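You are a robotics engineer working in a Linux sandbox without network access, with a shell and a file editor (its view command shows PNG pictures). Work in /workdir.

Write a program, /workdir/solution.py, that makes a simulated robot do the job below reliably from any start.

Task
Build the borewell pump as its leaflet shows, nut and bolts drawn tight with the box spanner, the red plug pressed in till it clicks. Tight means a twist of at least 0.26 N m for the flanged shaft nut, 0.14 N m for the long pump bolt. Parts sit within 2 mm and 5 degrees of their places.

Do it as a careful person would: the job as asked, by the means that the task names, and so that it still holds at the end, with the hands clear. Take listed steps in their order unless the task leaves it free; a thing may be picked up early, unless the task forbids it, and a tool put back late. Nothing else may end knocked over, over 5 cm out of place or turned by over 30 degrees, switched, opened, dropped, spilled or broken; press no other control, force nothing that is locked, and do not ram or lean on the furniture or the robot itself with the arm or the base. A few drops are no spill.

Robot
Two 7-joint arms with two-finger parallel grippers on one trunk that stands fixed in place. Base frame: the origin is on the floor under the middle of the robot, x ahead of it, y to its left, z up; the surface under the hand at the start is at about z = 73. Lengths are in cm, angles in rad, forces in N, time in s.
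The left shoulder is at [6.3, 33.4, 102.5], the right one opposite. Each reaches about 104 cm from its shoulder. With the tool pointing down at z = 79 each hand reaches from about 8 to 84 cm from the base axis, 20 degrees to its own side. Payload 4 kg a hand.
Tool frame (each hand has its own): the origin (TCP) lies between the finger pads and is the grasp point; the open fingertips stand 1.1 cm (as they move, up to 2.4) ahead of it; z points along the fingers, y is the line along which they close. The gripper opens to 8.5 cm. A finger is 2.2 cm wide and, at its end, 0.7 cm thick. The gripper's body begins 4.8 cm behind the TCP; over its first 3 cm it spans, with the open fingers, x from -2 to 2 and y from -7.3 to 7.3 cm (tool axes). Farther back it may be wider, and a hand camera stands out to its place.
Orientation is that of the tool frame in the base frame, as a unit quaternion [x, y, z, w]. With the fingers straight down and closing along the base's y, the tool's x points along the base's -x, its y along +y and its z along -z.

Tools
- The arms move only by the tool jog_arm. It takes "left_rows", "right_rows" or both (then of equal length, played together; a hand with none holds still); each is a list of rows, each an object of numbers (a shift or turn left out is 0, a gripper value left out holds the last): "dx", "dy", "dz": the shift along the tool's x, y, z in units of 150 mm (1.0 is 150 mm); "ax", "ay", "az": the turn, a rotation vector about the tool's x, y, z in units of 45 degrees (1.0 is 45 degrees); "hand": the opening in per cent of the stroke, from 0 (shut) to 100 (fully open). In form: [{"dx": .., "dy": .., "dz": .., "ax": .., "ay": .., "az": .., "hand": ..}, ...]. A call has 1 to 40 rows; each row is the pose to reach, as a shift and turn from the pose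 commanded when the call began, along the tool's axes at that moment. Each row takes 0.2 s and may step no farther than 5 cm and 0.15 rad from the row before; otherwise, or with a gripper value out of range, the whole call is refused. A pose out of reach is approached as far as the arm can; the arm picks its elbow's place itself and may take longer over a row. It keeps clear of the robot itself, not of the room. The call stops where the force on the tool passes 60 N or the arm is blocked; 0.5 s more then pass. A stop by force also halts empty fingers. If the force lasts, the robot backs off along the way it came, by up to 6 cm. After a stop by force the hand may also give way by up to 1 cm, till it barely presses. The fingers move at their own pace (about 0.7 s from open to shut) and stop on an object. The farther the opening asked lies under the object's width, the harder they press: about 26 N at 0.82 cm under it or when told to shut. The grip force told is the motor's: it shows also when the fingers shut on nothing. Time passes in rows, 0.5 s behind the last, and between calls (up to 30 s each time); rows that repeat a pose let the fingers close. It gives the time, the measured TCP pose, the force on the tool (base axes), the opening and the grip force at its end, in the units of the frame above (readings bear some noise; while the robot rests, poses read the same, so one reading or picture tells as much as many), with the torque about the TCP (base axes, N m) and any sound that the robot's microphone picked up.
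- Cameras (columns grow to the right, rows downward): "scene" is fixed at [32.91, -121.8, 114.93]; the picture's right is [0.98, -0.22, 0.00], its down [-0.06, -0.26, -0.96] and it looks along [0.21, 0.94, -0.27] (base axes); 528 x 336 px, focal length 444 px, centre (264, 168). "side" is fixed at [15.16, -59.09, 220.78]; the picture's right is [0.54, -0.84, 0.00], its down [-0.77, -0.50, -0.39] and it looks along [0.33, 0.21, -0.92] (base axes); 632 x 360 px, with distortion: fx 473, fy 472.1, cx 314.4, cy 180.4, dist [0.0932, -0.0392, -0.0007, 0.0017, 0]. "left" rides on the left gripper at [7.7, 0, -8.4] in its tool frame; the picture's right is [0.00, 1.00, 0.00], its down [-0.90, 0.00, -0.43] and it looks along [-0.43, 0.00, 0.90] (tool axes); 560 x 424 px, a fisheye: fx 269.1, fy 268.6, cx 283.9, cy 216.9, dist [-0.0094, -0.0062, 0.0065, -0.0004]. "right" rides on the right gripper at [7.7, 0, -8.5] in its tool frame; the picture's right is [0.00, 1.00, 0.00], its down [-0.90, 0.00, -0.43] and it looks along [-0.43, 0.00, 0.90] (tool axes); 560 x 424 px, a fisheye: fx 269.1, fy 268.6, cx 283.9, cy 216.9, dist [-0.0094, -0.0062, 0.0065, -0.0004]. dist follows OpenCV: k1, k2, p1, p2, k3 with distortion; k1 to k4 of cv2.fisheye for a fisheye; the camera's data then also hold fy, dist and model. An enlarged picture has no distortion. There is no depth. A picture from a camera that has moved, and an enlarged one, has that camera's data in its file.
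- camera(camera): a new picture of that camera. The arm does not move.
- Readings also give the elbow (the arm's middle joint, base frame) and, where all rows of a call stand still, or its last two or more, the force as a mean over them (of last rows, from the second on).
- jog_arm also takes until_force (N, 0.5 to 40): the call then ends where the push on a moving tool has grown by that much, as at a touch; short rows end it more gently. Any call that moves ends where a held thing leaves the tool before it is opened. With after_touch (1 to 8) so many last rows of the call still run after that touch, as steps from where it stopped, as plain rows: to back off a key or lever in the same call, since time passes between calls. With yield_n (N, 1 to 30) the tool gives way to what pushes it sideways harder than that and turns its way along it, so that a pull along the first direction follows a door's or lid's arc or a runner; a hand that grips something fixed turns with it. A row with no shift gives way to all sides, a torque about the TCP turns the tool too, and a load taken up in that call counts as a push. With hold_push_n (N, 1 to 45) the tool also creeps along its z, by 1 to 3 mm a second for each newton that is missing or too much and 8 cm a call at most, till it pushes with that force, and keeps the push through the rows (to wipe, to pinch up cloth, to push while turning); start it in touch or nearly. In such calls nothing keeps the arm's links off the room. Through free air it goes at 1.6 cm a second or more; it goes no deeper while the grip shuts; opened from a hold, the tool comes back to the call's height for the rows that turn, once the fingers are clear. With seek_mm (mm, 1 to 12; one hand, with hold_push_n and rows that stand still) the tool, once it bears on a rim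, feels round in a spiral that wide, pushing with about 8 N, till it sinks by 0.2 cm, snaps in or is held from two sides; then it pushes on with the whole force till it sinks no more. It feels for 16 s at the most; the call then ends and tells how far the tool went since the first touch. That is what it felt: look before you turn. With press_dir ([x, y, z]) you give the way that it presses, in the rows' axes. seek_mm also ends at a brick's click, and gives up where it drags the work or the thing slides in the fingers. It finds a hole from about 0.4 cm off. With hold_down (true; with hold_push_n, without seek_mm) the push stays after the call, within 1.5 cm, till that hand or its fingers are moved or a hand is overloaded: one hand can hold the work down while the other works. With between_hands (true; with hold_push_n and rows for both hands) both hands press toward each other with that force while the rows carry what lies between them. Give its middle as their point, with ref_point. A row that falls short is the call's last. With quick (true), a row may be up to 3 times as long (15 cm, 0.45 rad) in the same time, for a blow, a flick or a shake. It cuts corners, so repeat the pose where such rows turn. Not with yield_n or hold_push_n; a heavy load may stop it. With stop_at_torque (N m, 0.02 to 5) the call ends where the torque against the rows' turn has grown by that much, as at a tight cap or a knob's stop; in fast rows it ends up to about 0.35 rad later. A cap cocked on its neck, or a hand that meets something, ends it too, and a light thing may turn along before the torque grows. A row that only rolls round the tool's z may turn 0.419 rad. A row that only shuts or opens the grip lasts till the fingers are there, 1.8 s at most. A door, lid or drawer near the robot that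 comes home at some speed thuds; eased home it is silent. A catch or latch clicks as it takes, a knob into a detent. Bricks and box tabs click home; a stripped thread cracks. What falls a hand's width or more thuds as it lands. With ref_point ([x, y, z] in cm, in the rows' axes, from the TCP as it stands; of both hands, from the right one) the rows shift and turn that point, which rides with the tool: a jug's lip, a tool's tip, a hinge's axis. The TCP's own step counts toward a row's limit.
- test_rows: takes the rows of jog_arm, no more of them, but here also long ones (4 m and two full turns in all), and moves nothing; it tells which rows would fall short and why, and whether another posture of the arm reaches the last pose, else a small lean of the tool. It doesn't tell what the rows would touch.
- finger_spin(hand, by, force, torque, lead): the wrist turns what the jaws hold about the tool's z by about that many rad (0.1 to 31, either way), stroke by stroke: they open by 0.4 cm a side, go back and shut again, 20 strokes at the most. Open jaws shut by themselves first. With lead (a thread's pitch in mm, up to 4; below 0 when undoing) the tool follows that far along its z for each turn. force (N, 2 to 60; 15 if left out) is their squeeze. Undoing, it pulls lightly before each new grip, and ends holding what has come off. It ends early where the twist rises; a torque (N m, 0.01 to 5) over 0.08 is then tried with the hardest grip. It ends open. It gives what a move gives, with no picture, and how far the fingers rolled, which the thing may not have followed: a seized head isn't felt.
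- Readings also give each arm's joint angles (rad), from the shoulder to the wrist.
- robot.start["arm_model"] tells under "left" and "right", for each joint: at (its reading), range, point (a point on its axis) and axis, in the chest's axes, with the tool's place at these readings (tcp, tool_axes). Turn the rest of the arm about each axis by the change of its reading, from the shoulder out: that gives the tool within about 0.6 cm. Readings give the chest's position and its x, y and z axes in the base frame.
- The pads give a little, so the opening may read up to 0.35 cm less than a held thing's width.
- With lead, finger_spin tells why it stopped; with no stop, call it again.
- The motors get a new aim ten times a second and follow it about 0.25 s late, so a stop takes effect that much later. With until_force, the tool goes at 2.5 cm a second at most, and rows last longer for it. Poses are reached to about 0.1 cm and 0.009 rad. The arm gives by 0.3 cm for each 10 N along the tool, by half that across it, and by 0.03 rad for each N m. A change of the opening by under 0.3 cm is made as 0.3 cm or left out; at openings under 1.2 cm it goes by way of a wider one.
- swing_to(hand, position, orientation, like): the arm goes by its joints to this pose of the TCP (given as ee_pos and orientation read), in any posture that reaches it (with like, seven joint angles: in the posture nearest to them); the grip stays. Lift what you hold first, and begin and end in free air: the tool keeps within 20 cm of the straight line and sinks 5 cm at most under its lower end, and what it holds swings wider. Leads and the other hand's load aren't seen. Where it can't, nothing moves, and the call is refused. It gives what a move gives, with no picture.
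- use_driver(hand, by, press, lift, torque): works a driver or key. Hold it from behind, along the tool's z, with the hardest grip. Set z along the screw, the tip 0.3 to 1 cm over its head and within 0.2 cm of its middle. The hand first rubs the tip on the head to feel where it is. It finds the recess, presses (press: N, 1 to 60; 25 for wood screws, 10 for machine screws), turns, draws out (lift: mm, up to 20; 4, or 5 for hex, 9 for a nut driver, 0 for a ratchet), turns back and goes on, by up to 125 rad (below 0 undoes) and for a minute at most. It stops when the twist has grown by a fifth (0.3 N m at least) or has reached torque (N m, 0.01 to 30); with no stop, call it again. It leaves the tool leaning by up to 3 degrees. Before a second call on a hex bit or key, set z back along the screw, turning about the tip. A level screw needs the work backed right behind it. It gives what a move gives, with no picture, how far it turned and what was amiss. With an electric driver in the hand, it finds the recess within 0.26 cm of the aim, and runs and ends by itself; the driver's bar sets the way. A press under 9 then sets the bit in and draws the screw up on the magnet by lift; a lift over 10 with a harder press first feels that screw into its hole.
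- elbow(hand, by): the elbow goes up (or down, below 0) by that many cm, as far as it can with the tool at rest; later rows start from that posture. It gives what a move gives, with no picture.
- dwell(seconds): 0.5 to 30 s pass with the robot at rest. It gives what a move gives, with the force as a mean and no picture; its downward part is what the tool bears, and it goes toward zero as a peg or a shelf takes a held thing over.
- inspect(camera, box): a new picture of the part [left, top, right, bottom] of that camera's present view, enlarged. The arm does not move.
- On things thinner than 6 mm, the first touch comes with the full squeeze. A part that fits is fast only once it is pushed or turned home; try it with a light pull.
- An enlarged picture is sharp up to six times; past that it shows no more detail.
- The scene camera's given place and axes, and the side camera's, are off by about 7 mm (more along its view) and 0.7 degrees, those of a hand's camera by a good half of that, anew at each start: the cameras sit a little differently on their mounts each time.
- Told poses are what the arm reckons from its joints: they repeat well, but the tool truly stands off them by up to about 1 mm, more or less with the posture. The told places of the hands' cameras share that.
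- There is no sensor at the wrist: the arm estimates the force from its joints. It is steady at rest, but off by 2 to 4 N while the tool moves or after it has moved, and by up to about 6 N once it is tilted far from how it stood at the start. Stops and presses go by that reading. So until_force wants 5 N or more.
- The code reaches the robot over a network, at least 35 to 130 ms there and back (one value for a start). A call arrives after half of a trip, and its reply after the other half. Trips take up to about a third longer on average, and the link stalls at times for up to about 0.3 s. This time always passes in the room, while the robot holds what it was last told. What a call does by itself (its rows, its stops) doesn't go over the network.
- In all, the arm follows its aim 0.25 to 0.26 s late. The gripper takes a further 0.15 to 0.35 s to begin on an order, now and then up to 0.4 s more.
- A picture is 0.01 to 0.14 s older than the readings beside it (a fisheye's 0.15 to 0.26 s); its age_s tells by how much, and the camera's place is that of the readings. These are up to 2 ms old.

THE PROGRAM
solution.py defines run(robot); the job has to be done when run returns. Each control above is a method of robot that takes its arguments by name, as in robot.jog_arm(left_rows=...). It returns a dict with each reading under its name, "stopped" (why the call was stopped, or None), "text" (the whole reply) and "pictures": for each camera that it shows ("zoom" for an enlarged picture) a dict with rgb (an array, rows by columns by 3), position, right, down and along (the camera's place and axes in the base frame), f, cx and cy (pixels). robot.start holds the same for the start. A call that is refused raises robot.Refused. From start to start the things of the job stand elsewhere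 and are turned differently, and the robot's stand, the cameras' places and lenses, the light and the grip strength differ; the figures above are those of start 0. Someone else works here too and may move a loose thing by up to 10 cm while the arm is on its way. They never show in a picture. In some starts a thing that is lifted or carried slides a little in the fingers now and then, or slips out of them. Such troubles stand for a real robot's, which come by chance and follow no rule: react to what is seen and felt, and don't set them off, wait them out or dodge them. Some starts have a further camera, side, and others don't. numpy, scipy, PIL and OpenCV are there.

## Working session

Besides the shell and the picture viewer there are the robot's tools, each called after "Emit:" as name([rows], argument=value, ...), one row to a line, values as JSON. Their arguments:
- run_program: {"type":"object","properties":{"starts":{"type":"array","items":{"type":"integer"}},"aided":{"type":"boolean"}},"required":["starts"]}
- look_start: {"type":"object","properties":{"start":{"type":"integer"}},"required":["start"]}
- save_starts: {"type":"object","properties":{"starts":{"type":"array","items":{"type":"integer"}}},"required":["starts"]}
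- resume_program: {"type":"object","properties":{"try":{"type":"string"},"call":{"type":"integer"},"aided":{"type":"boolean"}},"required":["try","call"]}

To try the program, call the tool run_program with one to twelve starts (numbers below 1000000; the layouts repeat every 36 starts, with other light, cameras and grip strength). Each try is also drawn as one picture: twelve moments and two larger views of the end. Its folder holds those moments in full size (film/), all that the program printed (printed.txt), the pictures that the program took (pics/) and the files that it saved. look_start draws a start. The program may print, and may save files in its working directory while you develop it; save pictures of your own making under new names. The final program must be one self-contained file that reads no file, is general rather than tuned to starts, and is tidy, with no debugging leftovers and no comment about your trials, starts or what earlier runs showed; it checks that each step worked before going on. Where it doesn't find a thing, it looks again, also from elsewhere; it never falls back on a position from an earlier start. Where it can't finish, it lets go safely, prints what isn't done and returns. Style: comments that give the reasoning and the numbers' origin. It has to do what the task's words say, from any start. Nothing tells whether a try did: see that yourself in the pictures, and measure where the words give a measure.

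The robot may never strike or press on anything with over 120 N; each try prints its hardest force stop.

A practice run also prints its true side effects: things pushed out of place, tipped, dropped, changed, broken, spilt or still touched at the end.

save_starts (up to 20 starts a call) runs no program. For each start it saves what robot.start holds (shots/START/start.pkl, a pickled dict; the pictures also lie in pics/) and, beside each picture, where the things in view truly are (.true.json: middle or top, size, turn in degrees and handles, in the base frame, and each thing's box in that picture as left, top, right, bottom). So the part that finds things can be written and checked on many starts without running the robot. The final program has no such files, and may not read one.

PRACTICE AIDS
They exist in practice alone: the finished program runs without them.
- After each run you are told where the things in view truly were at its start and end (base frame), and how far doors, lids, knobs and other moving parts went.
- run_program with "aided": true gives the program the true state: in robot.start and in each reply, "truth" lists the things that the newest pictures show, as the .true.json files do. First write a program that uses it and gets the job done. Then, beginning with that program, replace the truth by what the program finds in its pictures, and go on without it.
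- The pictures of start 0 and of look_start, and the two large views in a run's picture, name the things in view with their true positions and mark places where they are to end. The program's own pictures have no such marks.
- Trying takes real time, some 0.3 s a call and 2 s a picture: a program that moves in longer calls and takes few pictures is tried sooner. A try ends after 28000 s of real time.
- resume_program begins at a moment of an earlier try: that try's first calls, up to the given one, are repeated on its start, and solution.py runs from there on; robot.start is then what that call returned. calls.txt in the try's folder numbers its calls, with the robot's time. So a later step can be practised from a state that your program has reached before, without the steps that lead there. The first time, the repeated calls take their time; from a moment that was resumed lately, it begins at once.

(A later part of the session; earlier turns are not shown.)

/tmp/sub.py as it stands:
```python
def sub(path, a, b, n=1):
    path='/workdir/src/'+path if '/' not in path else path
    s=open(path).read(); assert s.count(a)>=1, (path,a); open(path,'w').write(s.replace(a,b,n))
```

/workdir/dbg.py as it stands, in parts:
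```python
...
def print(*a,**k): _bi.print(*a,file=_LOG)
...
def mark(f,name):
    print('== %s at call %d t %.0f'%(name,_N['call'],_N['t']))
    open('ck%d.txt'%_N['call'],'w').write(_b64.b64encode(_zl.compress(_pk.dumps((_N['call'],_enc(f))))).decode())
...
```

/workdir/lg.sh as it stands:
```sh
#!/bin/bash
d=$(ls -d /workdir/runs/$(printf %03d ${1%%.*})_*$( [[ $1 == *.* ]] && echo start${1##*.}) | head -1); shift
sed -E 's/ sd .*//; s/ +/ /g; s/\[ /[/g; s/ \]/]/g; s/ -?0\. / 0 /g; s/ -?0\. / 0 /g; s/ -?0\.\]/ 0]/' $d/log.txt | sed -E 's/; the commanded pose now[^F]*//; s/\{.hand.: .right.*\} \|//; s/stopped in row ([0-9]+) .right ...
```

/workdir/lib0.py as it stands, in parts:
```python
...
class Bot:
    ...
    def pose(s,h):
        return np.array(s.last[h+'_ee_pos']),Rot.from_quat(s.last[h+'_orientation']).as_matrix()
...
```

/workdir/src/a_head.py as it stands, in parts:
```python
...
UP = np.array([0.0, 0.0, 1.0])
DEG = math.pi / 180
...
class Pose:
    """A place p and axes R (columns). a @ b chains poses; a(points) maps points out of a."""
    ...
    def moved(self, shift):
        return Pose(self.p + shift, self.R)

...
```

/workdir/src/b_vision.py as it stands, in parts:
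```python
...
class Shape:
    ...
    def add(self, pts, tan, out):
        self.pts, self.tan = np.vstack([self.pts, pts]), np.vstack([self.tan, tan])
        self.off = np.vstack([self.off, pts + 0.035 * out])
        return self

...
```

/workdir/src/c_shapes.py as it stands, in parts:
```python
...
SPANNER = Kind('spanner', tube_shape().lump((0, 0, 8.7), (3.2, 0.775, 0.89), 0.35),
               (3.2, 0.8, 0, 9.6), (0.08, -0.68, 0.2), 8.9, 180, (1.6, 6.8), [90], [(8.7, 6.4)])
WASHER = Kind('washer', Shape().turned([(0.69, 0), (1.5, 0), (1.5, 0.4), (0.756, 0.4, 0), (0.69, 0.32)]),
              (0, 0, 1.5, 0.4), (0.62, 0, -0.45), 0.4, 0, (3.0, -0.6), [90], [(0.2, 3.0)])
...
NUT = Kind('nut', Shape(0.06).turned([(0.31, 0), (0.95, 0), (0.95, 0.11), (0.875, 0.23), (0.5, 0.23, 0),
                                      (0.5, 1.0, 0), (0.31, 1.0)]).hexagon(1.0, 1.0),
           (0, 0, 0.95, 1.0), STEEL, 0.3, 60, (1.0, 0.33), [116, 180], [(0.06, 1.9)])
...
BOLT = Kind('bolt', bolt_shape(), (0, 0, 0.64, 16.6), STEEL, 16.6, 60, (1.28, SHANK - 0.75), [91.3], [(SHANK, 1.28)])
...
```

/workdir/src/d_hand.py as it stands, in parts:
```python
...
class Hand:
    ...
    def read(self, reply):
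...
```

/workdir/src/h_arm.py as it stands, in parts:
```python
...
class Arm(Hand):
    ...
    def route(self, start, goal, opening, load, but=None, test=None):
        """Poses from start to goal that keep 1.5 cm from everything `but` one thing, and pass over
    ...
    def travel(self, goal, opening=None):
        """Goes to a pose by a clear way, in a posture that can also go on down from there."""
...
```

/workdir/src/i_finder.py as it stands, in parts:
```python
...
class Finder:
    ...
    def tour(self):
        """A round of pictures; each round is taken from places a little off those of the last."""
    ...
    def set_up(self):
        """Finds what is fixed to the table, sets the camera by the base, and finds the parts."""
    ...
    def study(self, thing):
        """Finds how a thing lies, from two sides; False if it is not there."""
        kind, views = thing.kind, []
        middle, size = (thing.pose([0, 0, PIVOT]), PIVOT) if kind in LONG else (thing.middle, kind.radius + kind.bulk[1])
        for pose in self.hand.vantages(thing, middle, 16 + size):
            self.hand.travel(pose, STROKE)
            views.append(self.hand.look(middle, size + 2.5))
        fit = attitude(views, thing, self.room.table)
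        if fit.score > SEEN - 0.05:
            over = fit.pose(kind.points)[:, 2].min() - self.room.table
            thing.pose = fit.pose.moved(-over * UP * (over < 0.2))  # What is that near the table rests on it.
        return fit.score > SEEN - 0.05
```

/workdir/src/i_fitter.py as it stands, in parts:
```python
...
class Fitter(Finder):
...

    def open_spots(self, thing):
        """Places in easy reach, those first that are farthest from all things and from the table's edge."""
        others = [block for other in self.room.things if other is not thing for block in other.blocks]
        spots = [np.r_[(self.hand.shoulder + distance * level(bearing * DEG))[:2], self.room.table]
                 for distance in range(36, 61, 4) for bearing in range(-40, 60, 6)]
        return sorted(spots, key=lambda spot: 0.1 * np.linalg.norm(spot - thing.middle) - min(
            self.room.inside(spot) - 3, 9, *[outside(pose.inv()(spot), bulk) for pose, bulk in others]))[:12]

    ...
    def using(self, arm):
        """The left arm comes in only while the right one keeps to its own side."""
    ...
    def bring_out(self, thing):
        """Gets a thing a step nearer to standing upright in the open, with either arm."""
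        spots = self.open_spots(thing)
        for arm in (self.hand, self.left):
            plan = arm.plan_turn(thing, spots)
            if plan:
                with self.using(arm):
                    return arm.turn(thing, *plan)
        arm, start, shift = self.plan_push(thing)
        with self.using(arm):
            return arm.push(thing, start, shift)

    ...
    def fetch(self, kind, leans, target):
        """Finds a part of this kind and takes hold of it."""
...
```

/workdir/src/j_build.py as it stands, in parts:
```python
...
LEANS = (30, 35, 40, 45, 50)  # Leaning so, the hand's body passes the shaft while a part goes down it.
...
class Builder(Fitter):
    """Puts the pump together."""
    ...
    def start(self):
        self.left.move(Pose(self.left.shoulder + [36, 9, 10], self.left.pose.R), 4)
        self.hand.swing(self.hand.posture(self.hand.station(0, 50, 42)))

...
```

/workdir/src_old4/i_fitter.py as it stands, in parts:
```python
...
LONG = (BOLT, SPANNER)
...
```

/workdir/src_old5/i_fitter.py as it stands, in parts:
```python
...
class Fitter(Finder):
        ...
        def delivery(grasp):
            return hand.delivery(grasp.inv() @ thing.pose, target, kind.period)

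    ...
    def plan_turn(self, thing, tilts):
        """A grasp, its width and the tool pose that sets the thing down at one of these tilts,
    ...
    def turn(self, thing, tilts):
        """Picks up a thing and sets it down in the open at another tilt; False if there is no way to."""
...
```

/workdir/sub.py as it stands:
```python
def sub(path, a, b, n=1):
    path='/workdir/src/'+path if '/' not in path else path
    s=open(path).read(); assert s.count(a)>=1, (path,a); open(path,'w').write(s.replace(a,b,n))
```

Emit:
run_program(starts=[0,1,2,8,9,23])

```text
start 0: the program ran to its end; ended at 203 s after 92 calls; force stops 0; side effects: none; picture: runs/055_start0/film.png
truly, at the start (base frame, cm): fibre thrust washer middle [63.7, -3.8, 74.7], turned -90.0 degrees; black stage impeller middle [40.2, -0.5, 74.0], turned -94.0 degrees; cream diffuser bowl middle [57.6, -49.4, 74.2], turned 7.0 degrees; black stage impeller middle [38.3, -24.7, 74.0], turned 118.0 degrees; cream diffuser bowl middle [39.7, -43.2, 74.2], turned 95.0 degrees; black stage impeller middle [42.0, -15.7, 74.0], turned 62.0 degrees; cream diffuser bowl middle [49.1, -42.6, 74.2], turned 105.0 degrees; black stage impeller middle [47.3, -4.3, 74.0], turned -80.0 degrees; cream diffuser bowl middle [74.3, -61.6, 74.2], turned 61.0 degrees; bronze shaft sleeve middle [79.2, 6.7, 73.6], turned 149.0 degrees; grey valve body middle [70.8, -27.1, 74.9], turned 45.0 degrees; blue valve poppet middle [53.1, 9.6, 74.3], turned 50.0 degrees; brass discharge head middle [67.9, -44.1, 75.1], turned 58.0 degrees; flanged shaft nut middle [63.7, -8.5, 74.7], turned -90.0 degrees; long pump bolt middle [71.8, 4.5, 81.7], turned -90.0 degrees; long pump bolt middle [72.2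, 0.4, 81.7], turned -90.0 degrees
truly, at the end (base frame, cm): fibre thrust washer middle [63.7, -3.8, 74.7], turned -90.0 degrees; black stage impeller middle [40.2, -0.5, 74.0], turned -94.0 degrees; cream diffuser bowl middle [57.6, -49.4, 74.2], turned 7.0 degrees; black stage impeller middle [38.3, -24.7, 74.0], turned 118.0 degrees; cream diffuser bowl middle [39.7, -43.2, 74.2], turned 95.0 degrees; black stage impeller middle [42.0, -15.7, 74.0], turned 62.0 degrees; cream diffuser bowl middle [49.1, -42.6, 74.2], turned 105.0 degrees; black stage impeller middle [47.3, -4.3, 74.0], turned -80.0 degrees; cream diffuser bowl middle [74.3, -61.6, 74.2], turned 61.0 degrees; bronze shaft sleeve middle [79.2, 6.7, 73.6], turned 149.0 degrees; grey valve body middle [70.8, -27.1, 74.9], turned 45.0 degrees; blue valve poppet middle [53.1, 9.6, 74.3], turned 50.0 degrees; brass discharge head middle [67.9, -44.1, 75.1], turned 58.0 degrees; flanged shaft nut middle [63.7, -8.5, 74.7], turned -90.0 degrees; long pump bolt middle [71.8, 4.5, 81.7], turned -90.0 degrees; long pump bolt middle [72.2, 0.4, 81.7], turned -90.0 degrees
   swung [-0.58  0.47 -0.07  1.3  -0.39  1.2   1.23] off 0.01

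start 1: the program ran to its end; ended at 2117 s after 834 calls; force stops 0; side effects: none; picture: runs/055_start1/film.png
truly, at the start (base frame, cm): fibre thrust washer middle [63.7, -3.8, 74.7], turned -90.0 degrees; black stage impeller middle [62.4, 17.0, 74.0], turned -159.0 degrees; cream diffuser bowl middle [27.4, -40.9, 74.2], turned 4.0 degrees; black stage impeller middle [43.0, -9.8, 74.0], turned -70.0 degrees; cream diffuser bowl middle [48.9, -43.2, 74.2], turned 106.0 degrees; black stage impeller middle [76.7, 13.9, 74.0], turned 173.0 degrees; cream diffuser bowl middle [49.9, -59.3, 74.2], turned 94.0 degrees; black stage impeller middle [71.7, -16.7, 74.0], turned -166.0 degrees; cream diffuser bowl middle [36.2, -22.0, 74.2], turned 8.0 degrees; bronze shaft sleeve middle [51.9, -6.9, 73.6], turned 97.0 degrees; grey valve body middle [64.0, -52.4, 74.9], turned 87.0 degrees; blue valve poppet middle [64.4, 7.4, 74.3], turned -5.0 degrees; brass discharge head middle [80.3, -55.9, 75.1], turned -167.0 degrees; flanged shaft nut middle [63.7, -8.5, 74.7], turned -90.0 degrees; long pump bolt middle [71.8, 4.5, 81.7], turned -90.0 degrees; long pump bolt middle [72.2, 0.4, 81.7], turned -90.0 degrees
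truly, at the end (base frame, cm): fibre thrust washer middle [57.5, -25.0, 77.4], turned 17.0 degrees; black stage impeller middle [57.5, -25.0, 82.6], turned 147.0 degrees; cream diffuser bowl middle [57.5, -25.0, 78.8], turned 4.0 degrees; black stage impeller middle [57.5, -25.0, 78.6], turned -91.0 degrees; cream diffuser bowl middle [57.5, -25.0, 82.8], turned 128.0 degrees; black stage impeller middle [57.5, -25.0, 84.6], turned -93.0 degrees; cream diffuser bowl middle [57.5, -25.0, 84.8], turned 134.0 degrees; black stage impeller middle [57.5, -25.0, 80.6], turned -152.0 degrees; cream diffuser bowl middle [57.4, -25.0, 80.8], turned -2.0 degrees; bronze shaft sleeve middle [57.5, -25.0, 86.2], turned 73.0 degrees; grey valve body middle [57.5, -25.0, 87.5], turned 112.0 degrees; blue valve poppet middle [57.5, -25.0, 89.6], turned -54.0 degrees; brass discharge head middle [57.5, -25.0, 91.1], turned -90.0 degrees; flanged shaft nut middle [57.5, -25.0, 87.3], turned -122.0 degrees; long pump bolt middle [57.5, -29.0, 84.2], turned 177.0 degrees; long pump bolt middle [57.5, -21.0, 84.2], turned 130.0 degrees
The pump is built.

start 2: the program ran to its end; ended at 2050 s after 792 calls; force stops 0; side effects: none; picture: runs/055_start2/film.png
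truly, at the start (base frame, cm): fibre thrust washer middle [63.7, -3.8, 74.7], turned -90.0 degrees; black stage impeller middle [57.6, 9.5, 74.0], turned 60.0 degrees; cream diffuser bowl middle [42.5, -41.7, 74.2], turned 17.0 degrees; black stage impeller middle [40.9, -12.5, 74.0], turned -172.0 degrees; cream diffuser bowl middle [39.6, -59.2, 74.2], turned 112.0 degrees; black stage impeller middle [71.8, -21.4, 74.0], turned 130.0 degrees; cream diffuser bowl middle [47.4, -22.6, 74.2], turned -100.0 degrees; black stage impeller middle [49.6, -9.5, 74.0], turned -99.0 degrees; cream diffuser bowl middle [64.0, -37.4, 74.2], turned 87.0 degrees; bronze shaft sleeve middle [89.0, 3.1, 73.6], turned 133.0 degrees; grey valve body middle [53.6, -39.9, 74.9], turned 72.0 degrees; blue valve poppet middle [47.0, 13.7, 74.3], turned 34.0 degrees; brass discharge head middle [47.9, -70.6, 75.1], turned -33.0 degrees; flanged shaft nut middle [63.7, -8.5, 74.7], turned -90.0 degrees; long pump bolt middle [71.8, 4.5, 81.7], turned -90.0 degrees; long pump bolt middle [72.2, 0.4, 81.7], turned -90.0 degrees
truly, at the end (base frame, cm): fibre thrust washer middle [57.5, -25.0, 77.4], turned -73.0 degrees; black stage impeller middle [57.5, -25.0, 84.6], turned -33.0 degrees; cream diffuser bowl middle [57.5, -25.0, 78.8], turned 38.0 degrees; black stage impeller middle [57.5, -25.0, 78.6], turned 152.0 degrees; cream diffuser bowl middle [57.5, -25.0, 80.8], turned 157.0 degrees; black stage impeller middle [57.5, -25.0, 82.6], turned 149.0 degrees; cream diffuser bowl middle [57.5, -25.0, 82.8], turned -95.0 degrees; black stage impeller middle [57.5, -25.0, 80.6], turned -92.0 degrees; cream diffuser bowl middle [57.5, -25.0, 84.8], turned 102.0 degrees; bronze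 shaft sleeve middle [57.5, -25.0, 86.2], turned 31.0 degrees; grey valve body middle [57.4, -24.9, 87.5], turned 88.0 degrees; blue valve poppet middle [57.5, -24.9, 89.6], turned -6.0 degrees; brass discharge head middle [57.5, -25.0, 91.1], turned -90.0 degrees; flanged shaft nut middle [57.5, -25.0, 87.3], turned -110.0 degrees; long pump bolt middle [57.5, -29.0, 84.2], turned -162.0 degrees; long pump bolt middle [57.5, -21.0, 84.2], turned -159.0 degrees
The pump is built.

start 8: the program ran to its end; ended at 1806 s after 675 calls; force stops 0; side effects: none; picture: runs/055_start8/film.png
truly, at the start (base frame, cm): fibre thrust washer middle [63.7, -3.8, 74.7], turned -90.0 degrees; black stage impeller middle [63.7, 14.0, 74.0], turned -69.0 degrees; cream diffuser bowl middle [46.0, -34.0, 74.2], turned -108.0 degrees; black stage impeller middle [37.8, -10.1, 74.0], turned -110.0 degrees; cream diffuser bowl middle [40.4, -56.4, 74.2], turned -66.0 degrees; black stage impeller middle [55.1, -39.7, 74.0], turned 100.0 degrees; cream diffuser bowl middle [51.7, -10.2, 74.2], turned -86.0 degrees; black stage impeller middle [66.1, -17.2, 74.0], turned -82.0 degrees; cream diffuser bowl middle [49.5, -53.8, 74.2], turned -170.0 degrees; bronze shaft sleeve middle [40.7, 11.3, 73.6], turned 83.0 degrees; grey valve body middle [43.2, -66.6, 74.9], turned 78.0 degrees; blue valve poppet middle [84.2, -0.4, 74.3], turned 173.0 degrees; brass discharge head middle [67.6, -47.9, 75.1], turned 27.0 degrees; flanged shaft nut middle [63.7, -8.5, 74.7], turned -90.0 degrees; long pump bolt middle [71.8, 4.5, 81.7], turned -90.0 degrees; long pump bolt middle [72.2, 0.4, 81.7], turned -90.0 degrees
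truly, at the end (base frame, cm): fibre thrust washer middle [57.5, -25.0, 77.4], turned -84.0 degrees; black stage impeller middle [57.5, -25.0, 84.6], turned -92.0 degrees; cream diffuser bowl middle [57.5, -25.0, 78.8], turned -97.0 degrees; black stage impeller middle [57.5, -25.0, 78.6], turned -151.0 degrees; cream diffuser bowl middle [57.5, -25.0, 80.8], turned -3.0 degrees; black stage impeller middle [57.5, -25.0, 80.6], turned 90.0 degrees; cream diffuser bowl middle [57.5, -25.0, 84.8], turned -107.0 degrees; black stage impeller middle [57.5, -25.0, 82.6], turned 29.0 degrees; cream diffuser bowl middle [57.5, -25.0, 82.8], turned -136.0 degrees; bronze shaft sleeve middle [57.6, -25.0, 86.2], turned 27.0 degrees; grey valve body middle [57.4, -25.0, 87.5], turned 128.0 degrees; blue valve poppet middle [57.5, -25.0, 89.6], turned 94.0 degrees; brass discharge head middle [57.5, -25.0, 91.1], turned 90.0 degrees; flanged shaft nut middle [57.5, -25.0, 87.3], turned -61.0 degrees; long pump bolt middle [57.5, -29.0, 84.2], turned -174.0 degrees; long pump bolt middle [57.5, -21.0, 84.2], turned 157.0 degrees
The pump is built.

start 9: the program ran to its end; ended at 684 s after 309 calls; force stops 0; side effects: none; picture: runs/055_start9/film.png
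truly, at the start (base frame, cm): fibre thrust washer middle [63.7, -3.8, 74.7], turned -90.0 degrees; black stage impeller middle [81.2, -0.1, 74.0], turned 10.0 degrees; cream diffuser bowl middle [41.8, -26.2, 74.2], turned 97.0 degrees; black stage impeller middle [38.8, 7.2, 74.0], turned 37.0 degrees; cream diffuser bowl middle [63.6, -64.1, 74.2], turned 110.0 degrees; black stage impeller middle [65.6, -36.0, 74.0], turned 122.0 degrees; cream diffuser bowl middle [69.2, -20.8, 74.2], turned 101.0 degrees; black stage impeller middle [53.9, 5.9, 74.0], turned -9.0 degrees; cream diffuser bowl middle [46.3, -50.5, 74.2], turned -45.0 degrees; bronze shaft sleeve middle [45.5, 1.2, 73.6], turned 94.0 degrees; grey valve body middle [55.9, -39.7, 74.9], turned 88.0 degrees; blue valve poppet middle [77.5, 10.9, 74.3], turned 61.0 degrees; brass discharge head middle [69.1, -47.4, 75.1], turned -21.0 degrees; flanged shaft nut middle [63.7, -8.5, 74.7], turned -90.0 degrees; long pump bolt middle [71.8, 4.5, 81.7], turned -90.0 degrees; long pump bolt middle [72.2, 0.4, 81.7], turned -90.0 degrees
truly, at the end (base frame, cm): fibre thrust washer middle [57.5, -25.0, 77.4], turned -80.0 degrees; black stage impeller middle [80.3, -1.9, 74.0], turned 13.0 degrees; cream diffuser bowl middle [57.5, -25.0, 80.8], turned 155.0 degrees; black stage impeller middle [57.5, -25.0, 78.6], turned -30.0 degrees; cream diffuser bowl middle [63.6, -64.1, 74.2], turned 110.0 degrees; black stage impeller middle [57.5, -25.0, 80.6], turned 151.0 degrees; cream diffuser bowl middle [57.5, -25.0, 82.8], turned 80.0 degrees; black stage impeller middle [57.5, -25.0, 82.6], turned -28.0 degrees; cream diffuser bowl middle [57.5, -25.0, 78.8], turned -15.0 degrees; bronze shaft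 sleeve middle [45.5, 1.2, 73.6], turned 94.0 degrees; grey valve body middle [55.9, -39.7, 74.9], turned 88.0 degrees; blue valve poppet middle [77.5, 10.9, 74.3], turned 61.0 degrees; brass discharge head middle [69.1, -47.4, 75.1], turned -21.0 degrees; flanged shaft nut middle [63.7, -8.5, 74.7], turned -90.0 degrees; long pump bolt middle [71.8, 4.5, 81.7], turned -90.0 degrees; long pump bolt middle [72.2, 0.4, 81.7], turned -90.0 degrees
Stopped: the impeller cannot be reached. Not done: impeller 4, bowl 4, sleeve, shaft nut, tighten the nut, spanner back after the nut, valve body, pop

start 23: the program ran to its end; ended at 1845 s after 709 calls; force stops 0; side effects: none; picture: runs/055_start23/film.png
truly, at the start (base frame, cm): fibre thrust washer middle [63.7, -3.8, 74.7], turned -90.0 degrees; black stage impeller middle [55.0, -8.9, 74.0], turned 152.0 degrees; cream diffuser bowl middle [33.5, -29.8, 74.2], turned -78.0 degrees; black stage impeller middle [41.1, 2.5, 74.0], turned 174.0 degrees; cream diffuser bowl middle [55.5, -52.4, 74.2], turned -178.0 degrees; black stage impeller middle [87.3, 8.0, 74.0], turned 97.0 degrees; cream diffuser bowl middle [66.9, -45.9, 74.2], turned 46.0 degrees; black stage impeller middle [59.7, 7.3, 74.0], turned -126.0 degrees; cream diffuser bowl middle [55.7, -43.4, 74.2], turned 59.0 degrees; bronze shaft sleeve middle [81.7, -1.0, 73.6], turned -83.0 degrees; grey valve body middle [73.3, -21.7, 74.9], turned -169.0 degrees; blue valve poppet middle [65.1, -20.0, 74.3], turned -80.0 degrees; brass discharge head middle [44.0, -68.8, 75.1], turned 161.0 degrees; flanged shaft nut middle [63.7, -8.5, 74.7], turned -90.0 degrees; long pump bolt middle [71.8, 4.5, 81.7], turned -90.0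 degrees; long pump bolt middle [72.2, 0.4, 81.7], turned -90.0 degrees
truly, at the end (base frame, cm): fibre thrust washer middle [57.5, -25.0, 77.4], turned 1.0 degrees; black stage impeller middle [57.5, -25.0, 80.6], turned 151.0 degrees; cream diffuser bowl middle [57.5, -25.0, 78.8], turned -98.0 degrees; black stage impeller middle [57.5, -25.0, 78.6], turned 152.0 degrees; cream diffuser bowl middle [57.5, -25.0, 82.8], turned -148.0 degrees; black stage impeller middle [57.5, -25.0, 84.6], turned 151.0 degrees; cream diffuser bowl middle [57.5, -25.0, 84.8], turned 67.0 degrees; black stage impeller middle [57.5, -25.0, 82.6], turned -149.0 degrees; cream diffuser bowl middle [57.5, -25.0, 80.8], turned 60.0 degrees; bronze shaft sleeve middle [57.5, -25.0, 86.2], turned -82.0 degrees; grey valve body middle [57.5, -25.0, 87.5], turned -138.0 degrees; blue valve poppet middle [57.5, -25.0, 89.6], turned 46.0 degrees; brass discharge head middle [57.5, -25.0, 91.1], turned -90.0 degrees; flanged shaft nut middle [57.5, -25.0, 87.3], turned -33.0 degrees; long pump bolt middle [57.5, -29.0, 84.2], turned 75.0 degrees; long pump bolt middle [57.5, -21.0, 84.2], turned 162.0 degrees
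The pump is built.
```

```bash
cd /workdir; W=200 ./lg.sh 55.0 . 34; echo ----; W=200 ./lg.sh 55.9 . 400 | sed -n '/== bowl 3/,$p'; for s in 1 2 8 23; do echo "--- $s"; W=150 ./lg.sh 55.$s 'TEST|wound|SLIP|missed|push |turn (l|r)|study [a-z]+ 0|stock' 30 | cut -c1-130; done
```

```text
 swung [-0.39 0.34 -0.07 1.55 -0.45 1.19 1.54] off 0.00
== raise the arms at call 4 t 17
 wound [1.58 1.17 1.5 1.84 -0.51 0.82 -1.]
 swung [-0.45 0.51 0.13 1.46 0.87 0.99 -1.61] off 0.01
 stock [('valv', 70.8, -27.4), ('bowl', 57.2, -49.8), ('bowl', 49.0, -43.0), ('bowl', 39.6, -43.4), ('bowl', 74.2, -61.8), ('head', 67.8, -44.2), ('impe', 38.4, -25.0), ('impe', 42.2, -15.8), ('impe',
== look round at call 73 t 130
 plan washer cost 4.2 lean 30 turn 30
 #77 examine WASHER 0.42 d [0.03 0.11 -0.09 0 0 0]
 study washer 1:0.63:115 9:0.48:63 9:0.47:61 15:0.37:25 17:0.36:20
 #81,85 study washer 0.63 tilt 1 mid [63.84 -3.89 74.47] low 1.24
Stopped: the washer cannot be reached. Not done: thrust washer, impeller 1, bowl 1, impeller 2, bowl 2, impeller 3, bowl 3, impeller 4, bowl 4, sleeve, shaft nut, tighten the nut, spanner back after t
 wound [-1.6 0.71 -1.52 1.66 0.4 1.14 0.8]
 swung [-0.58 0.47 -0.07 1.3 -0.39 1.2 1.23] off 0.01
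----
== bowl 3 at call 277 t 576
 study impeller 0:0.60:139 1:0.53:103 17:0.41:55 179:0.40:51 179:0.39:47
 #281,285 study impeller 0.60 tilt 0 mid [81.16 -0.05 73.99] low -0.10
 push left impeller [81.151 -0.045 73.091] 220 3 [0.239 -0.511 -0.826] [0.612 -0.582 0.536] True 54
 swung [-0.78 0.25 -0.06 1.68 -0.46 1.18 1.59] off 0.00
 study impeller 1:0.65:169 2:0.58:135 178:0.46:84 178:0.45:75 18:0.45:74
 #303,307 study impeller 0.65 tilt 1 mid [80.23 -1.9 73.93] low -0.18
Stopped: the impeller cannot be reached. Not done: impeller 4, bowl 4, sleeve, shaft nut, tighten the nut, spanner back after the nut, valve body, poppet, discharge head, first bolt, second bolt, tigh
--- 1
 wound [1.57 1.16 1.48 1.83 -0.49 0.81 -1.02]
 stock [('valv', 63.8, -52.4), ('bowl', 27.2, -41.0), ('bowl', 48.8, -43.4), ('bowl', 49.8, -59.4), ('bowl', 35.8, -22.2), ('head'
 #84,88 study washer 0.63 tilt 2 mid [63.71 -3.81 74.55] low 1.34
 TEST [0.16 1.18 -1.07 1.1 1.16 1.37 1.44] right hand would fall short: row 36, 37, 38, 39, 40 (row 36: joint 7 at its end (1 is a
 wound [-1.11 1.23 -1.39 1.78 0.9 0.92 0.77]
 missed 3.59 [0. 0 0]
 wound [-0.11 1.3 -0.93 1.62 -0.02 -0.05 1.25]
 #211,223 study impeller 0.12 tilt 87 mid [60.13 16.1 74.93] low -0.29
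 wound [0.04 0.3 0.4 1.78 2.52 -1.14 -1.35]
 stock [('valv', 63.8, -52.6), ('bowl', 48.8, -43.4), ('bowl', 49.8, -59.4), ('head', 80.4, -56.0), ('impe', 76.8, 13.8), ('impe',
SLIP the bowl keeps slipping out of the fingers [48.83 -43.11 80.84]
 study bowl 0:0.69:553 178:0.42:158 21:0.29:-17 21:0.28:-22 21:0.26:-56
 #298,302 study bowl 0.69 tilt 0 mid [49.28 -42.88 74.15] low -0.03
 study bowl 0:0.70:566 178:0.42:155 19:0.30:-4 21:0.29:-11 20:0.29:-12
 #347,351 study bowl 0.70 tilt 0 mid [49.95 -59.29 74.13] low -0.05
 #393,397 study nut 0.57 tilt 1 mid [63.71 -8.49 74.63] low 1.17
 TEST [0.22 0.62 0.13 1.49 -0.12 1.02 -0.64] right hand would fall short: row 31, 32, 33, 34 (row 31: joint 7 at its end (1 is at 
SLIP the poppet keeps slipping out of the fingers [62.31 -1.73 85.7]
 #516,520 study poppet 0.58 tilt 126 mid [63.36 8.67 74.08] low -0.11
 turn left poppet tilt 126 -> 30 lean 55 -> -41 head -81 turn 90 at [53.521 3.46] drop 0.5
 study poppet 0:0.73:430 13:0.32:17 15:0.30:-1 14:0.29:-8 17:0.27:-27
 #546,550 study poppet 0.73 tilt 0 mid [52.94 2.73 74.23] low -0.02
SLIP the head keeps slipping out of the fingers [78.93 -55.19 86.79]
 study head 0:0.74:659 0:0.55:369 0:0.53:357 0:0.53:352 179:0.26:-49
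 #585,589 study head 0.74 tilt 0 mid [79.93 -55.44 75.01] low -0.04
SLIP the head keeps slipping out of the fingers [79.08 -55.3 85.96]
 study head 0:0.74:660 0:0.55:377 0:0.55:373 0:0.53:354 92:0.27:-39
 #605,609 study head 0.74 tilt 0 mid [79.98 -55.75 75.04] low -0.01
 TEST [0.41 0.6 0.31 1.38 -0.19 1.18 -1.4] fall short: row 28, 29, 30, 31, 32, 33, 34, 35, 36, 37, 38, 39, 40 (row 28: joint 7 at 
--- 2
 wound [1.55 1.18 1.49 1.81 -0.51 0.83 -1.01]
 stock [('valv', 53.6, -40.2), ('bowl', 39.6, -59.2), ('bowl', 42.4, -41.8), ('bowl', 47.2, -22.8), ('bowl', 63.8, -37.6), ('head'
 #81,85 study washer 0.61 tilt 1 mid [63.67 -3.82 74.63] low 1.36
 wound [-1.11 1.2 -1.36 1.79 0.87 0.89 0.78]
 missed 3.56 [0. 0 0]
 #240,244 study impeller 0.12 tilt 90 mid [59.24 7.38 75.27] low -0.02
 stock [('valv', 53.4, -40.2), ('bowl', 63.8, -37.8), ('head', 48.0, -70.8), ('impe', 58.6, 16.2), ('popp', 47.0, 13.6), ('plug', 
SLIP the impeller keeps slipping out of the fingers [58.71 14.9 81.06]
 #292,296 study impeller 0.15 tilt 90 mid [59.35 15.65 74.99] low -0.30
 stock [('valv', 53.6, -40.0), ('bowl', 63.8, -37.6), ('head', 48.0, -70.6), ('impe', 62.0, 11.0), ('popp', 47.0, 13.6), ('plug', 
 #332,336 study impeller 0.64 tilt 179 mid [61.88 10.92 73.94] low -0.12
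 turn right impeller tilt 179 -> 90 lean 55 -> -36 head 86 turn 60 at [52.824 3.652] drop 0.0
 #349,353 study impeller 0.62 tilt 90 mid [52.69 3.57 75.2] low -0.09
 turn right impeller tilt 90 -> 0 lean 55 -> -35 head 98 turn 60 at [52.824 3.652] drop 0.7
 #370,374 study impeller 0.72 tilt 1 mid [52.99 3.67 73.95] low -0.11
 stock [('valv', 53.6, -40.2), ('head', 47.8, -70.6), ('popp', 47.0, 13.6), ('plug', 67.6, -57.8), ('slee', 89.0, 3.0)]
 #441,445 study sleeve 0.55 tilt 1 mid [89.03 3.04 73.26] low -0.39
 turn left sleeve tilt 1 -> 0 lean 40 -> 40 head -50 turn 90 at [52.824 3.652] drop 0.0
 #490,494 study nut 0.57 tilt 2 mid [63.7 -8.5 74.66] low 1.09
 TEST [0.28 0.62 0.2 1.5 -0.13 1.01 -0.75] right hand would fall short: row 31, 32, 33, 34, 35 (row 31: joint 7 at its end (1 is a
 TEST [0.47 0.6 0.39 1.39 -0.21 1.17 -1.66] l short: row 27, 28, 29, 30, 31, 32, 33, 34, 35, 36, 37, 38, 39, 40 (row 27: joint 7 a
 TEST [0.23 0.58 0.25 1.41 -0.13 1.17 -0.99] right hand would fall short: row 30, 31, 32, 33, 34, 35, 36, 37 (row 30: joint 7 at i
--- 8
 wound [1.58 1.17 1.49 1.82 -0.49 0.83 -1.03]
 stock [('valv', 43.0, -66.6), ('bowl', 45.8, -34.2), ('bowl', 51.4, -10.6), ('bowl', 40.2, -56.4), ('bowl', 49.4, -54.0), ('head'
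 wound [-1.11 1.2 -1.35 1.79 0.86 0.88 0.8]
 study bowl 0:0.65:498 179:0.37:94 18:0.26:-54 21:0.24:-83 19:0.24:-87
 #164,168 study bowl 0.65 tilt 0 mid [40.32 -56.46 74.15] low -0.11
 study nut 0:0.57:190 0:0.57:188 177:0.54:117 177:0.54:115 13:0.32:13
 #288,292 study nut 0.57 tilt 0 mid [63.72 -8.54 74.6] low 1.08
 TEST [0.23 0.61 0.17 1.51 -0.16 1. -0.74] right hand would fall short: row 30, 31, 32, 33, 34 (row 30: joint 7 at its end (1 is a
 study poppet 0:0.68:376 12:0.31:10 16:0.30:1 15:0.29:-8 19:0.26:-40
 #410,414 study poppet 0.68 tilt 0 mid [84.14 -0.49 74.25] low -0.08
 turn left poppet tilt 0 -> 0 lean 45 -> 45 head -74 turn 90 at [53.094 -3.652] drop 0.0
 TEST [0.37 0.61 0.26 1.36 -0.18 1.2 -1.31] ould fall short: row 29, 30, 31, 32, 33, 34, 35, 36, 37, 38, 39, 40 (row 29: joint 7 a
 TEST [0.39 0.61 0.55 1.42 -0.34 1.2 -2.1] ll short: row 24, 25, 26, 27, 28, 29, 30, 31, 32, 33, 34, 35, 36, 37 (row 24: joint 7 a
--- 23
 wound [1.56 1.18 1.49 1.81 -0.51 0.84 -1.02]
 stock [('valv', 73.2, -21.6), ('bowl', 55.4, -52.4), ('bowl', 66.8, -46.0), ('bowl', 33.4, -29.6), ('bowl', 55.6, -43.4), ('head'
 #82,86 study washer 0.59 tilt 2 mid [63.69 -3.82 74.58] low 1.33
 wound [-1.11 1.23 -1.39 1.8 0.92 0.91 0.74]
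 #267,271 study sleeve 0.60 tilt 1 mid [81.69 -1.07 73.44] low -0.16
 turn left sleeve tilt 1 -> 0 lean 30 -> 30 head -65 turn 90 at [53.784 4.182] drop 0.0
 missed 0.93 [0. 0 0]
 #293,297 study sleeve 0.19 tilt 88 mid [79.91 -2.48 72.46] low -1.48
 wound [-2.09 0.26 -1.65 2.13 -0.23 0.99 1.57]
 stock [('valv', 73.4, -21.6), ('head', 44.0, -69.0), ('popp', 65.0, -20.0), ('plug', 68.0, -56.0), ('slee', 83.6, 6.6)]
 #356,360 study nut 0.57 tilt 1 mid [63.71 -8.53 74.59] low 1.09
 TEST [0.26 0.62 0.18 1.49 -0.13 1.02 -0.79] right hand would fall short: row 30, 31, 32, 33, 34 (row 30: joint 7 at its end (1 is
 TEST [0.48 0.6 0.42 1.39 -0.24 1.18 -1.8] ort: row 26, 27, 28, 29, 30, 31, 32, 33, 34, 35, 36, 37, 38, 39, 40 (row 26: joint 7 at
 TEST [0.38 0.6 0.51 1.43 -0.3 1.19 -1.62] ould fall short: row 26, 27, 28, 29, 30, 31, 32, 33, 34, 35, 36, 37 (row 26: joint 7 at
```

```bash
cd /workdir && cat ov.py; python3 ov.py 54.1 440 552 556 594 598 631 635
```

```text
import sys,glob,cv2,numpy as np
d=glob.glob('/workdir/runs/%03d_*%s'%(int(sys.argv[1].split('.')[0]),sys.argv[1].split('.')[1] if '.' in sys.argv[1] else ''))[0]
size=int(sys.argv[2]); ims=[]
import pickle,os
fs=sys.argv[3:] or [f[-8:-4] for f in sorted(glob.glob(d+'/o*.jpg'))]
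for n in fs:
    raw=n.endswith('r'); n=int(n.rstrip('r')); f=d+'/o%04d.jpg'%n
    im=cv2.imread(f) if os.path.exists(f) and not raw else pickle.load(open(d+'/v%04d.pkl'%n,'rb'))['rgb'][...,::-1].copy()
    im=cv2.resize(im,(size,size*im.shape[0]//im.shape[1]),interpolation=cv2.INTER_AREA); im=cv2.copyMakeBorder(im,0,size-im.shape[0],0,0,0); cv2.putText(im,str(n),(3,14),0,.5,(0,255,255),1); ims.append(im)
c=min(len(ims),max(1,1260//size)); ims+=[0*ims[0]]*(-len(ims)%c)
cv2.imwrite('/workdir/v/a.png',np.vstack([np.hstack(ims[i:i+c]) for i in range(0,len(ims),c)]))
```

View /workdir/v/a.png

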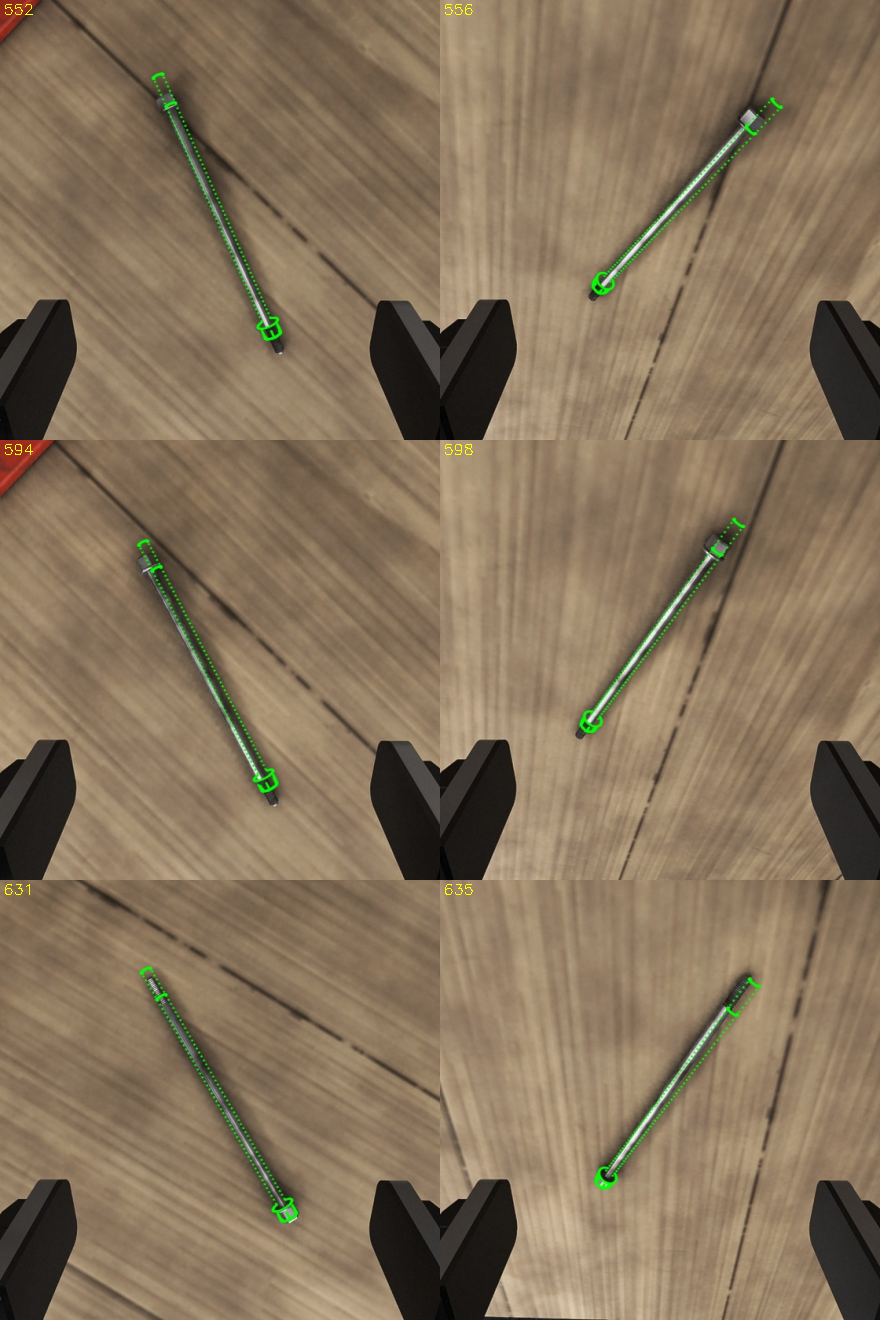

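```bash
cd /workdir && for d in runs/0[345]*; do [ -f $d/log.txt ] || continue; n=$(grep -c ' held ' $d/log.txt); p=$(grep -c '^==' $d/log.txt); s=$(grep '^SLIP' $d/log.txt | sed 's/ keeps slipping out of the fingers//; s/SLIP//; s/the //' | tr -s ' ' | tr '\n' ';'); [ $p -gt 6 ] && echo "$(basename $d) steps $p $s"; done | cut -c1-200; grep -h ' held ' runs/05[145]*/log.txt | sed -E 's/ sd .*//; s/[][]//g' | awk '{if(($8<-0.25||$8>0.25)&&$3!="BOLT")print}' | tr -s ' ' | head -20
```

```text
047_start3 steps 13 
049_start3 steps 11 
050_start3 steps 10  nut [ 1.823 -23.009 18.86 ];
051_start0 steps 10 
051_start3 steps 12 
051_start4 steps 24 
051_start5 steps 17 
051_start6 steps 24  valve body [2.827 0.314 8.546];
051_start7 steps 24 
053_start0 steps 19 
053_start1 steps 18  valve body [-1.136 2.153 8.504];
053_start10 steps 19 
053_start2 steps 13 
053_start3 steps 18 
053_start5 steps 14 
053_start9 steps 9 
054_start0 steps 21  bowl [1.228 1.152 7.937];
054_start1 steps 19 
054_start10 steps 21 
054_start2 steps 11 
054_start3 steps 21 
054_start5 steps 25 
055_start1 steps 25  bowl [ 48.83 -43.11 80.84]; poppet [62.31 -1.73 85.7 ]; head [ 78.93 -55.19 86.79]; head [ 79.08 -55.3 85.96];
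055_start2 steps 25  impeller [58.71 14.9 81.06];
055_start23 steps 25 
055_start8 steps 25 
055_start9 steps 9 
 raise Trouble('the arm is held up on its way')
<run_path>.Trouble: the arm is held up on its way
 #66 held WASHER 0.70 d -0.03 -0.15 -0.4 -1.41 -1.01 -0.01
 raise Trouble('the arm is held up on its way')
<run_path>.Trouble: the arm is held up on its way
 #66 held WASHER 0.70 d 0. 0.05 -0.34 -0.19 -1.05 0.01
 #295 t839 jog_arm {} | stopped in row 6 (right hand): the held thing left the tool; the commanded pose is now the measured one F -0.9, 0.0, 0.7 T 0.06, 0.11, 0.07 w 4.97
 #128 held BOWL 0.66 d -0.03 -0.05 -0.26 -3.79 1.77 -0. 
 #136 t277 jog_arm {} | stopped in row 6 (right hand): the held thing left the tool; the commanded pose is now the measured one F 0.0, -0.4, -1.0 T 0.04, -0.23, -0.08 w 4.9
 #158 held BOWL 0.59 d 0.04 -0.06 -0.39 -1.5 0.21 0.47
 #252 held BOWL 0.65 d 0.07 -0.02 -0.35 -3.25 0.83 0.26
 #356 held SPANNER 0.76 d 0.13 -0.22 -0.26 -1.74 -1.03 5.68
 #288 t592 jog_arm {} | stopped in row 5 (right hand): the held thing left the tool; the commanded pose is now the measured one F -0.1, -1.3, 0.8 T 0.1, -0.06, 0.44 w 4.89
 #506 t1159 jog_arm {} | stopped in row 11 (right hand): the held thing left the tool; the commanded pose is now the measured one F -0.8, -1.4, 1.4 T 0.26, -0.02, 0.19 w 0.31
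 #575 t1315 jog_arm {} | stopped in row 6 (right hand): the held thing left the tool; the commanded pose is now the measured one F 0.0, -0.7, 0.9 T 0.27, -0.1, 0.45 w 2.37
 #595 t1370 jog_arm {} | stopped in row 6 (right hand): the held thing left the tool; the commanded pose is now the measured one F 0.1, -0.4, 0.5 T -0.09, 0.1, 0.39 w 2.44
 #282 t551 jog_arm {} | stopped in row 5 (right hand): the held thing left the tool; the commanded pose is now the measured one F 2.9, -0.5, 0.0 T -0.04, 0.31, 0.2 w 3.6
 #176 held BOWL 0.58 d -0.04 -0.13 -0.37 0.61 0.04 -0.25
```

```bash
cd /workdir && cat rs.sh ex8.py; python3 - <<'E'
from sub import sub
sub('i_finder.py','''            over = fit.pose(kind.points)[:, 2].min() - self.room.table
            thing.pose = fit.pose.moved(-over * UP * (over < 0.2))  # What is that near the table rests on it.
''','''            # Heights are the least sure of all; so what is near the table, or near its perch, rests on that.
            low = fit.pose(kind.points)[:, 2].min()
            thing.perched &= abs(fit.pose.p[2] - thing.pose.p[2]) < 0.5 and fit.pose.tilt < 30 * DEG
            sink = fit.pose.p[2] - thing.pose.p[2] if thing.perched else (low - self.room.table) * (low < self.room.table + 0.25)
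            thing.pose = fit.pose.moved(-sink * UP)
''')
sub('i_fitter.py','''        """Gets a thing a step nearer to standing upright in the open, with either arm."""
        spots = self.open_spots(thing)
        for arm in (self.hand, self.left):
            plan = arm.plan_turn(thing, spots)
            if plan:
                with self.using(arm):
                    return arm.turn(thing, *plan)
''','''        """Gets a thing a step nearer to standing upright in the open, with either arm. If neither
        can take it, the parts around it are cleared away, and failing that it is pushed."""
        crowd = [other for other in self.room.things if other.loose and not other.perched and other is not thing
                 and other.kind not in LONG and math.dist(other.middle, thing.middle) < 16]
        for part, arm in itertools.product([thing, *crowd], (self.hand, self.left)):
            if part is not thing and arm is self.hand and not self.study(part):
                return self.room.things.remove(part)
            plan = arm.plan_turn(part, self.open_spots(part, thing.middle if part is not thing else None))
            if plan:
                with self.using(arm):
                    return arm.turn(part, *plan)
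''')
sub('i_fitter.py','''    def open_spots(self, thing):''','''    def open_spots(self, thing, avoid=None):''')
sub('i_fitter.py','''for bearing in range(-40, 60, 6)]
''','''for bearing in range(-40, 60, 6)]
        spots = [spot for spot in spots if avoid is None or math.dist(spot, avoid) > 20]
''')
E
cat > ex11.py <<'E'


def drop(f,kind,leans,k):
    hand=f.hand; target=f.base@Pose([0,0,21 if kind is BOLT else 15.5])
    f.fetch(kind,leans,target)
    poses=hand.route(hand.pose,hand.delivery(hand.load.pose,target,0),hand.width,hand.load)[:k+4]
    rows=hand.rows(poses)
    for r in rows['right_rows'][k-1:]: r['hand']=100*(hand.held+(0.5 if kind is WASHER else 1.2))/8.5
    hand.read(f.robot.jog_arm(**rows)); hand.pose=hand.measured
    print('DROP',kind.name,k,hand.pose.p-hand.taken.pose.p)
    hand.load=None; f.room.dropped.add(kind); hand.travel(hand.pose.moved(2*UP)); return hand.taken

@guarded
def run(robot):
    f=Builder(robot); f.start(); f.set_up(); mark(f,'set up')
    rng=np.random.default_rng(int(abs(robot.start['right_ee_pos'][0])*100)); T=[]
    for kind,leans in ((WASHER,LEANS),(NUT,(0,)),(SPANNER,(-20,-25,-30)),(BOLT,(-20,-25,-30,-35,-40)),(BOLT,(-20,-25,-30,-35,-40))):
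        try:
            t=drop(f,kind,leans,int(rng.integers(2,9))); t.loose=False; f.room.things.append(t); T.append(t)
        except Trouble as e: print('trouble',e)
    for t in T: t.loose=True
    mark(f,'dropped'); f.tour(); mark(f,'tour')
E
./mk.sh dbg.py ex11.py
```

```text
#!/bin/bash
# rs.sh RUN CALL extra.py : builds a solution that resumes from that checkpoint
cd /workdir; d=$(ls -d runs/$(printf %03d ${1%%.*})_*$( [[ $1 == *.* ]] && echo start${1##*.}) | head -1)
echo "_CK='$(cat $d/ck$2.txt)'" > /tmp/ck.py; ./mk.sh dbg.py /tmp/ck.py $3; echo $d

@guarded
def run(robot):
    f=restore(robot,_CK); f.hand.load=None; f.dropped=set(f.wanted)
    f.take_stock(Survey(f.tour(),f.room.table))
    f.build(f.steps()[2:]); f.withdraw(); say('DONE')
2088 solution.py
```

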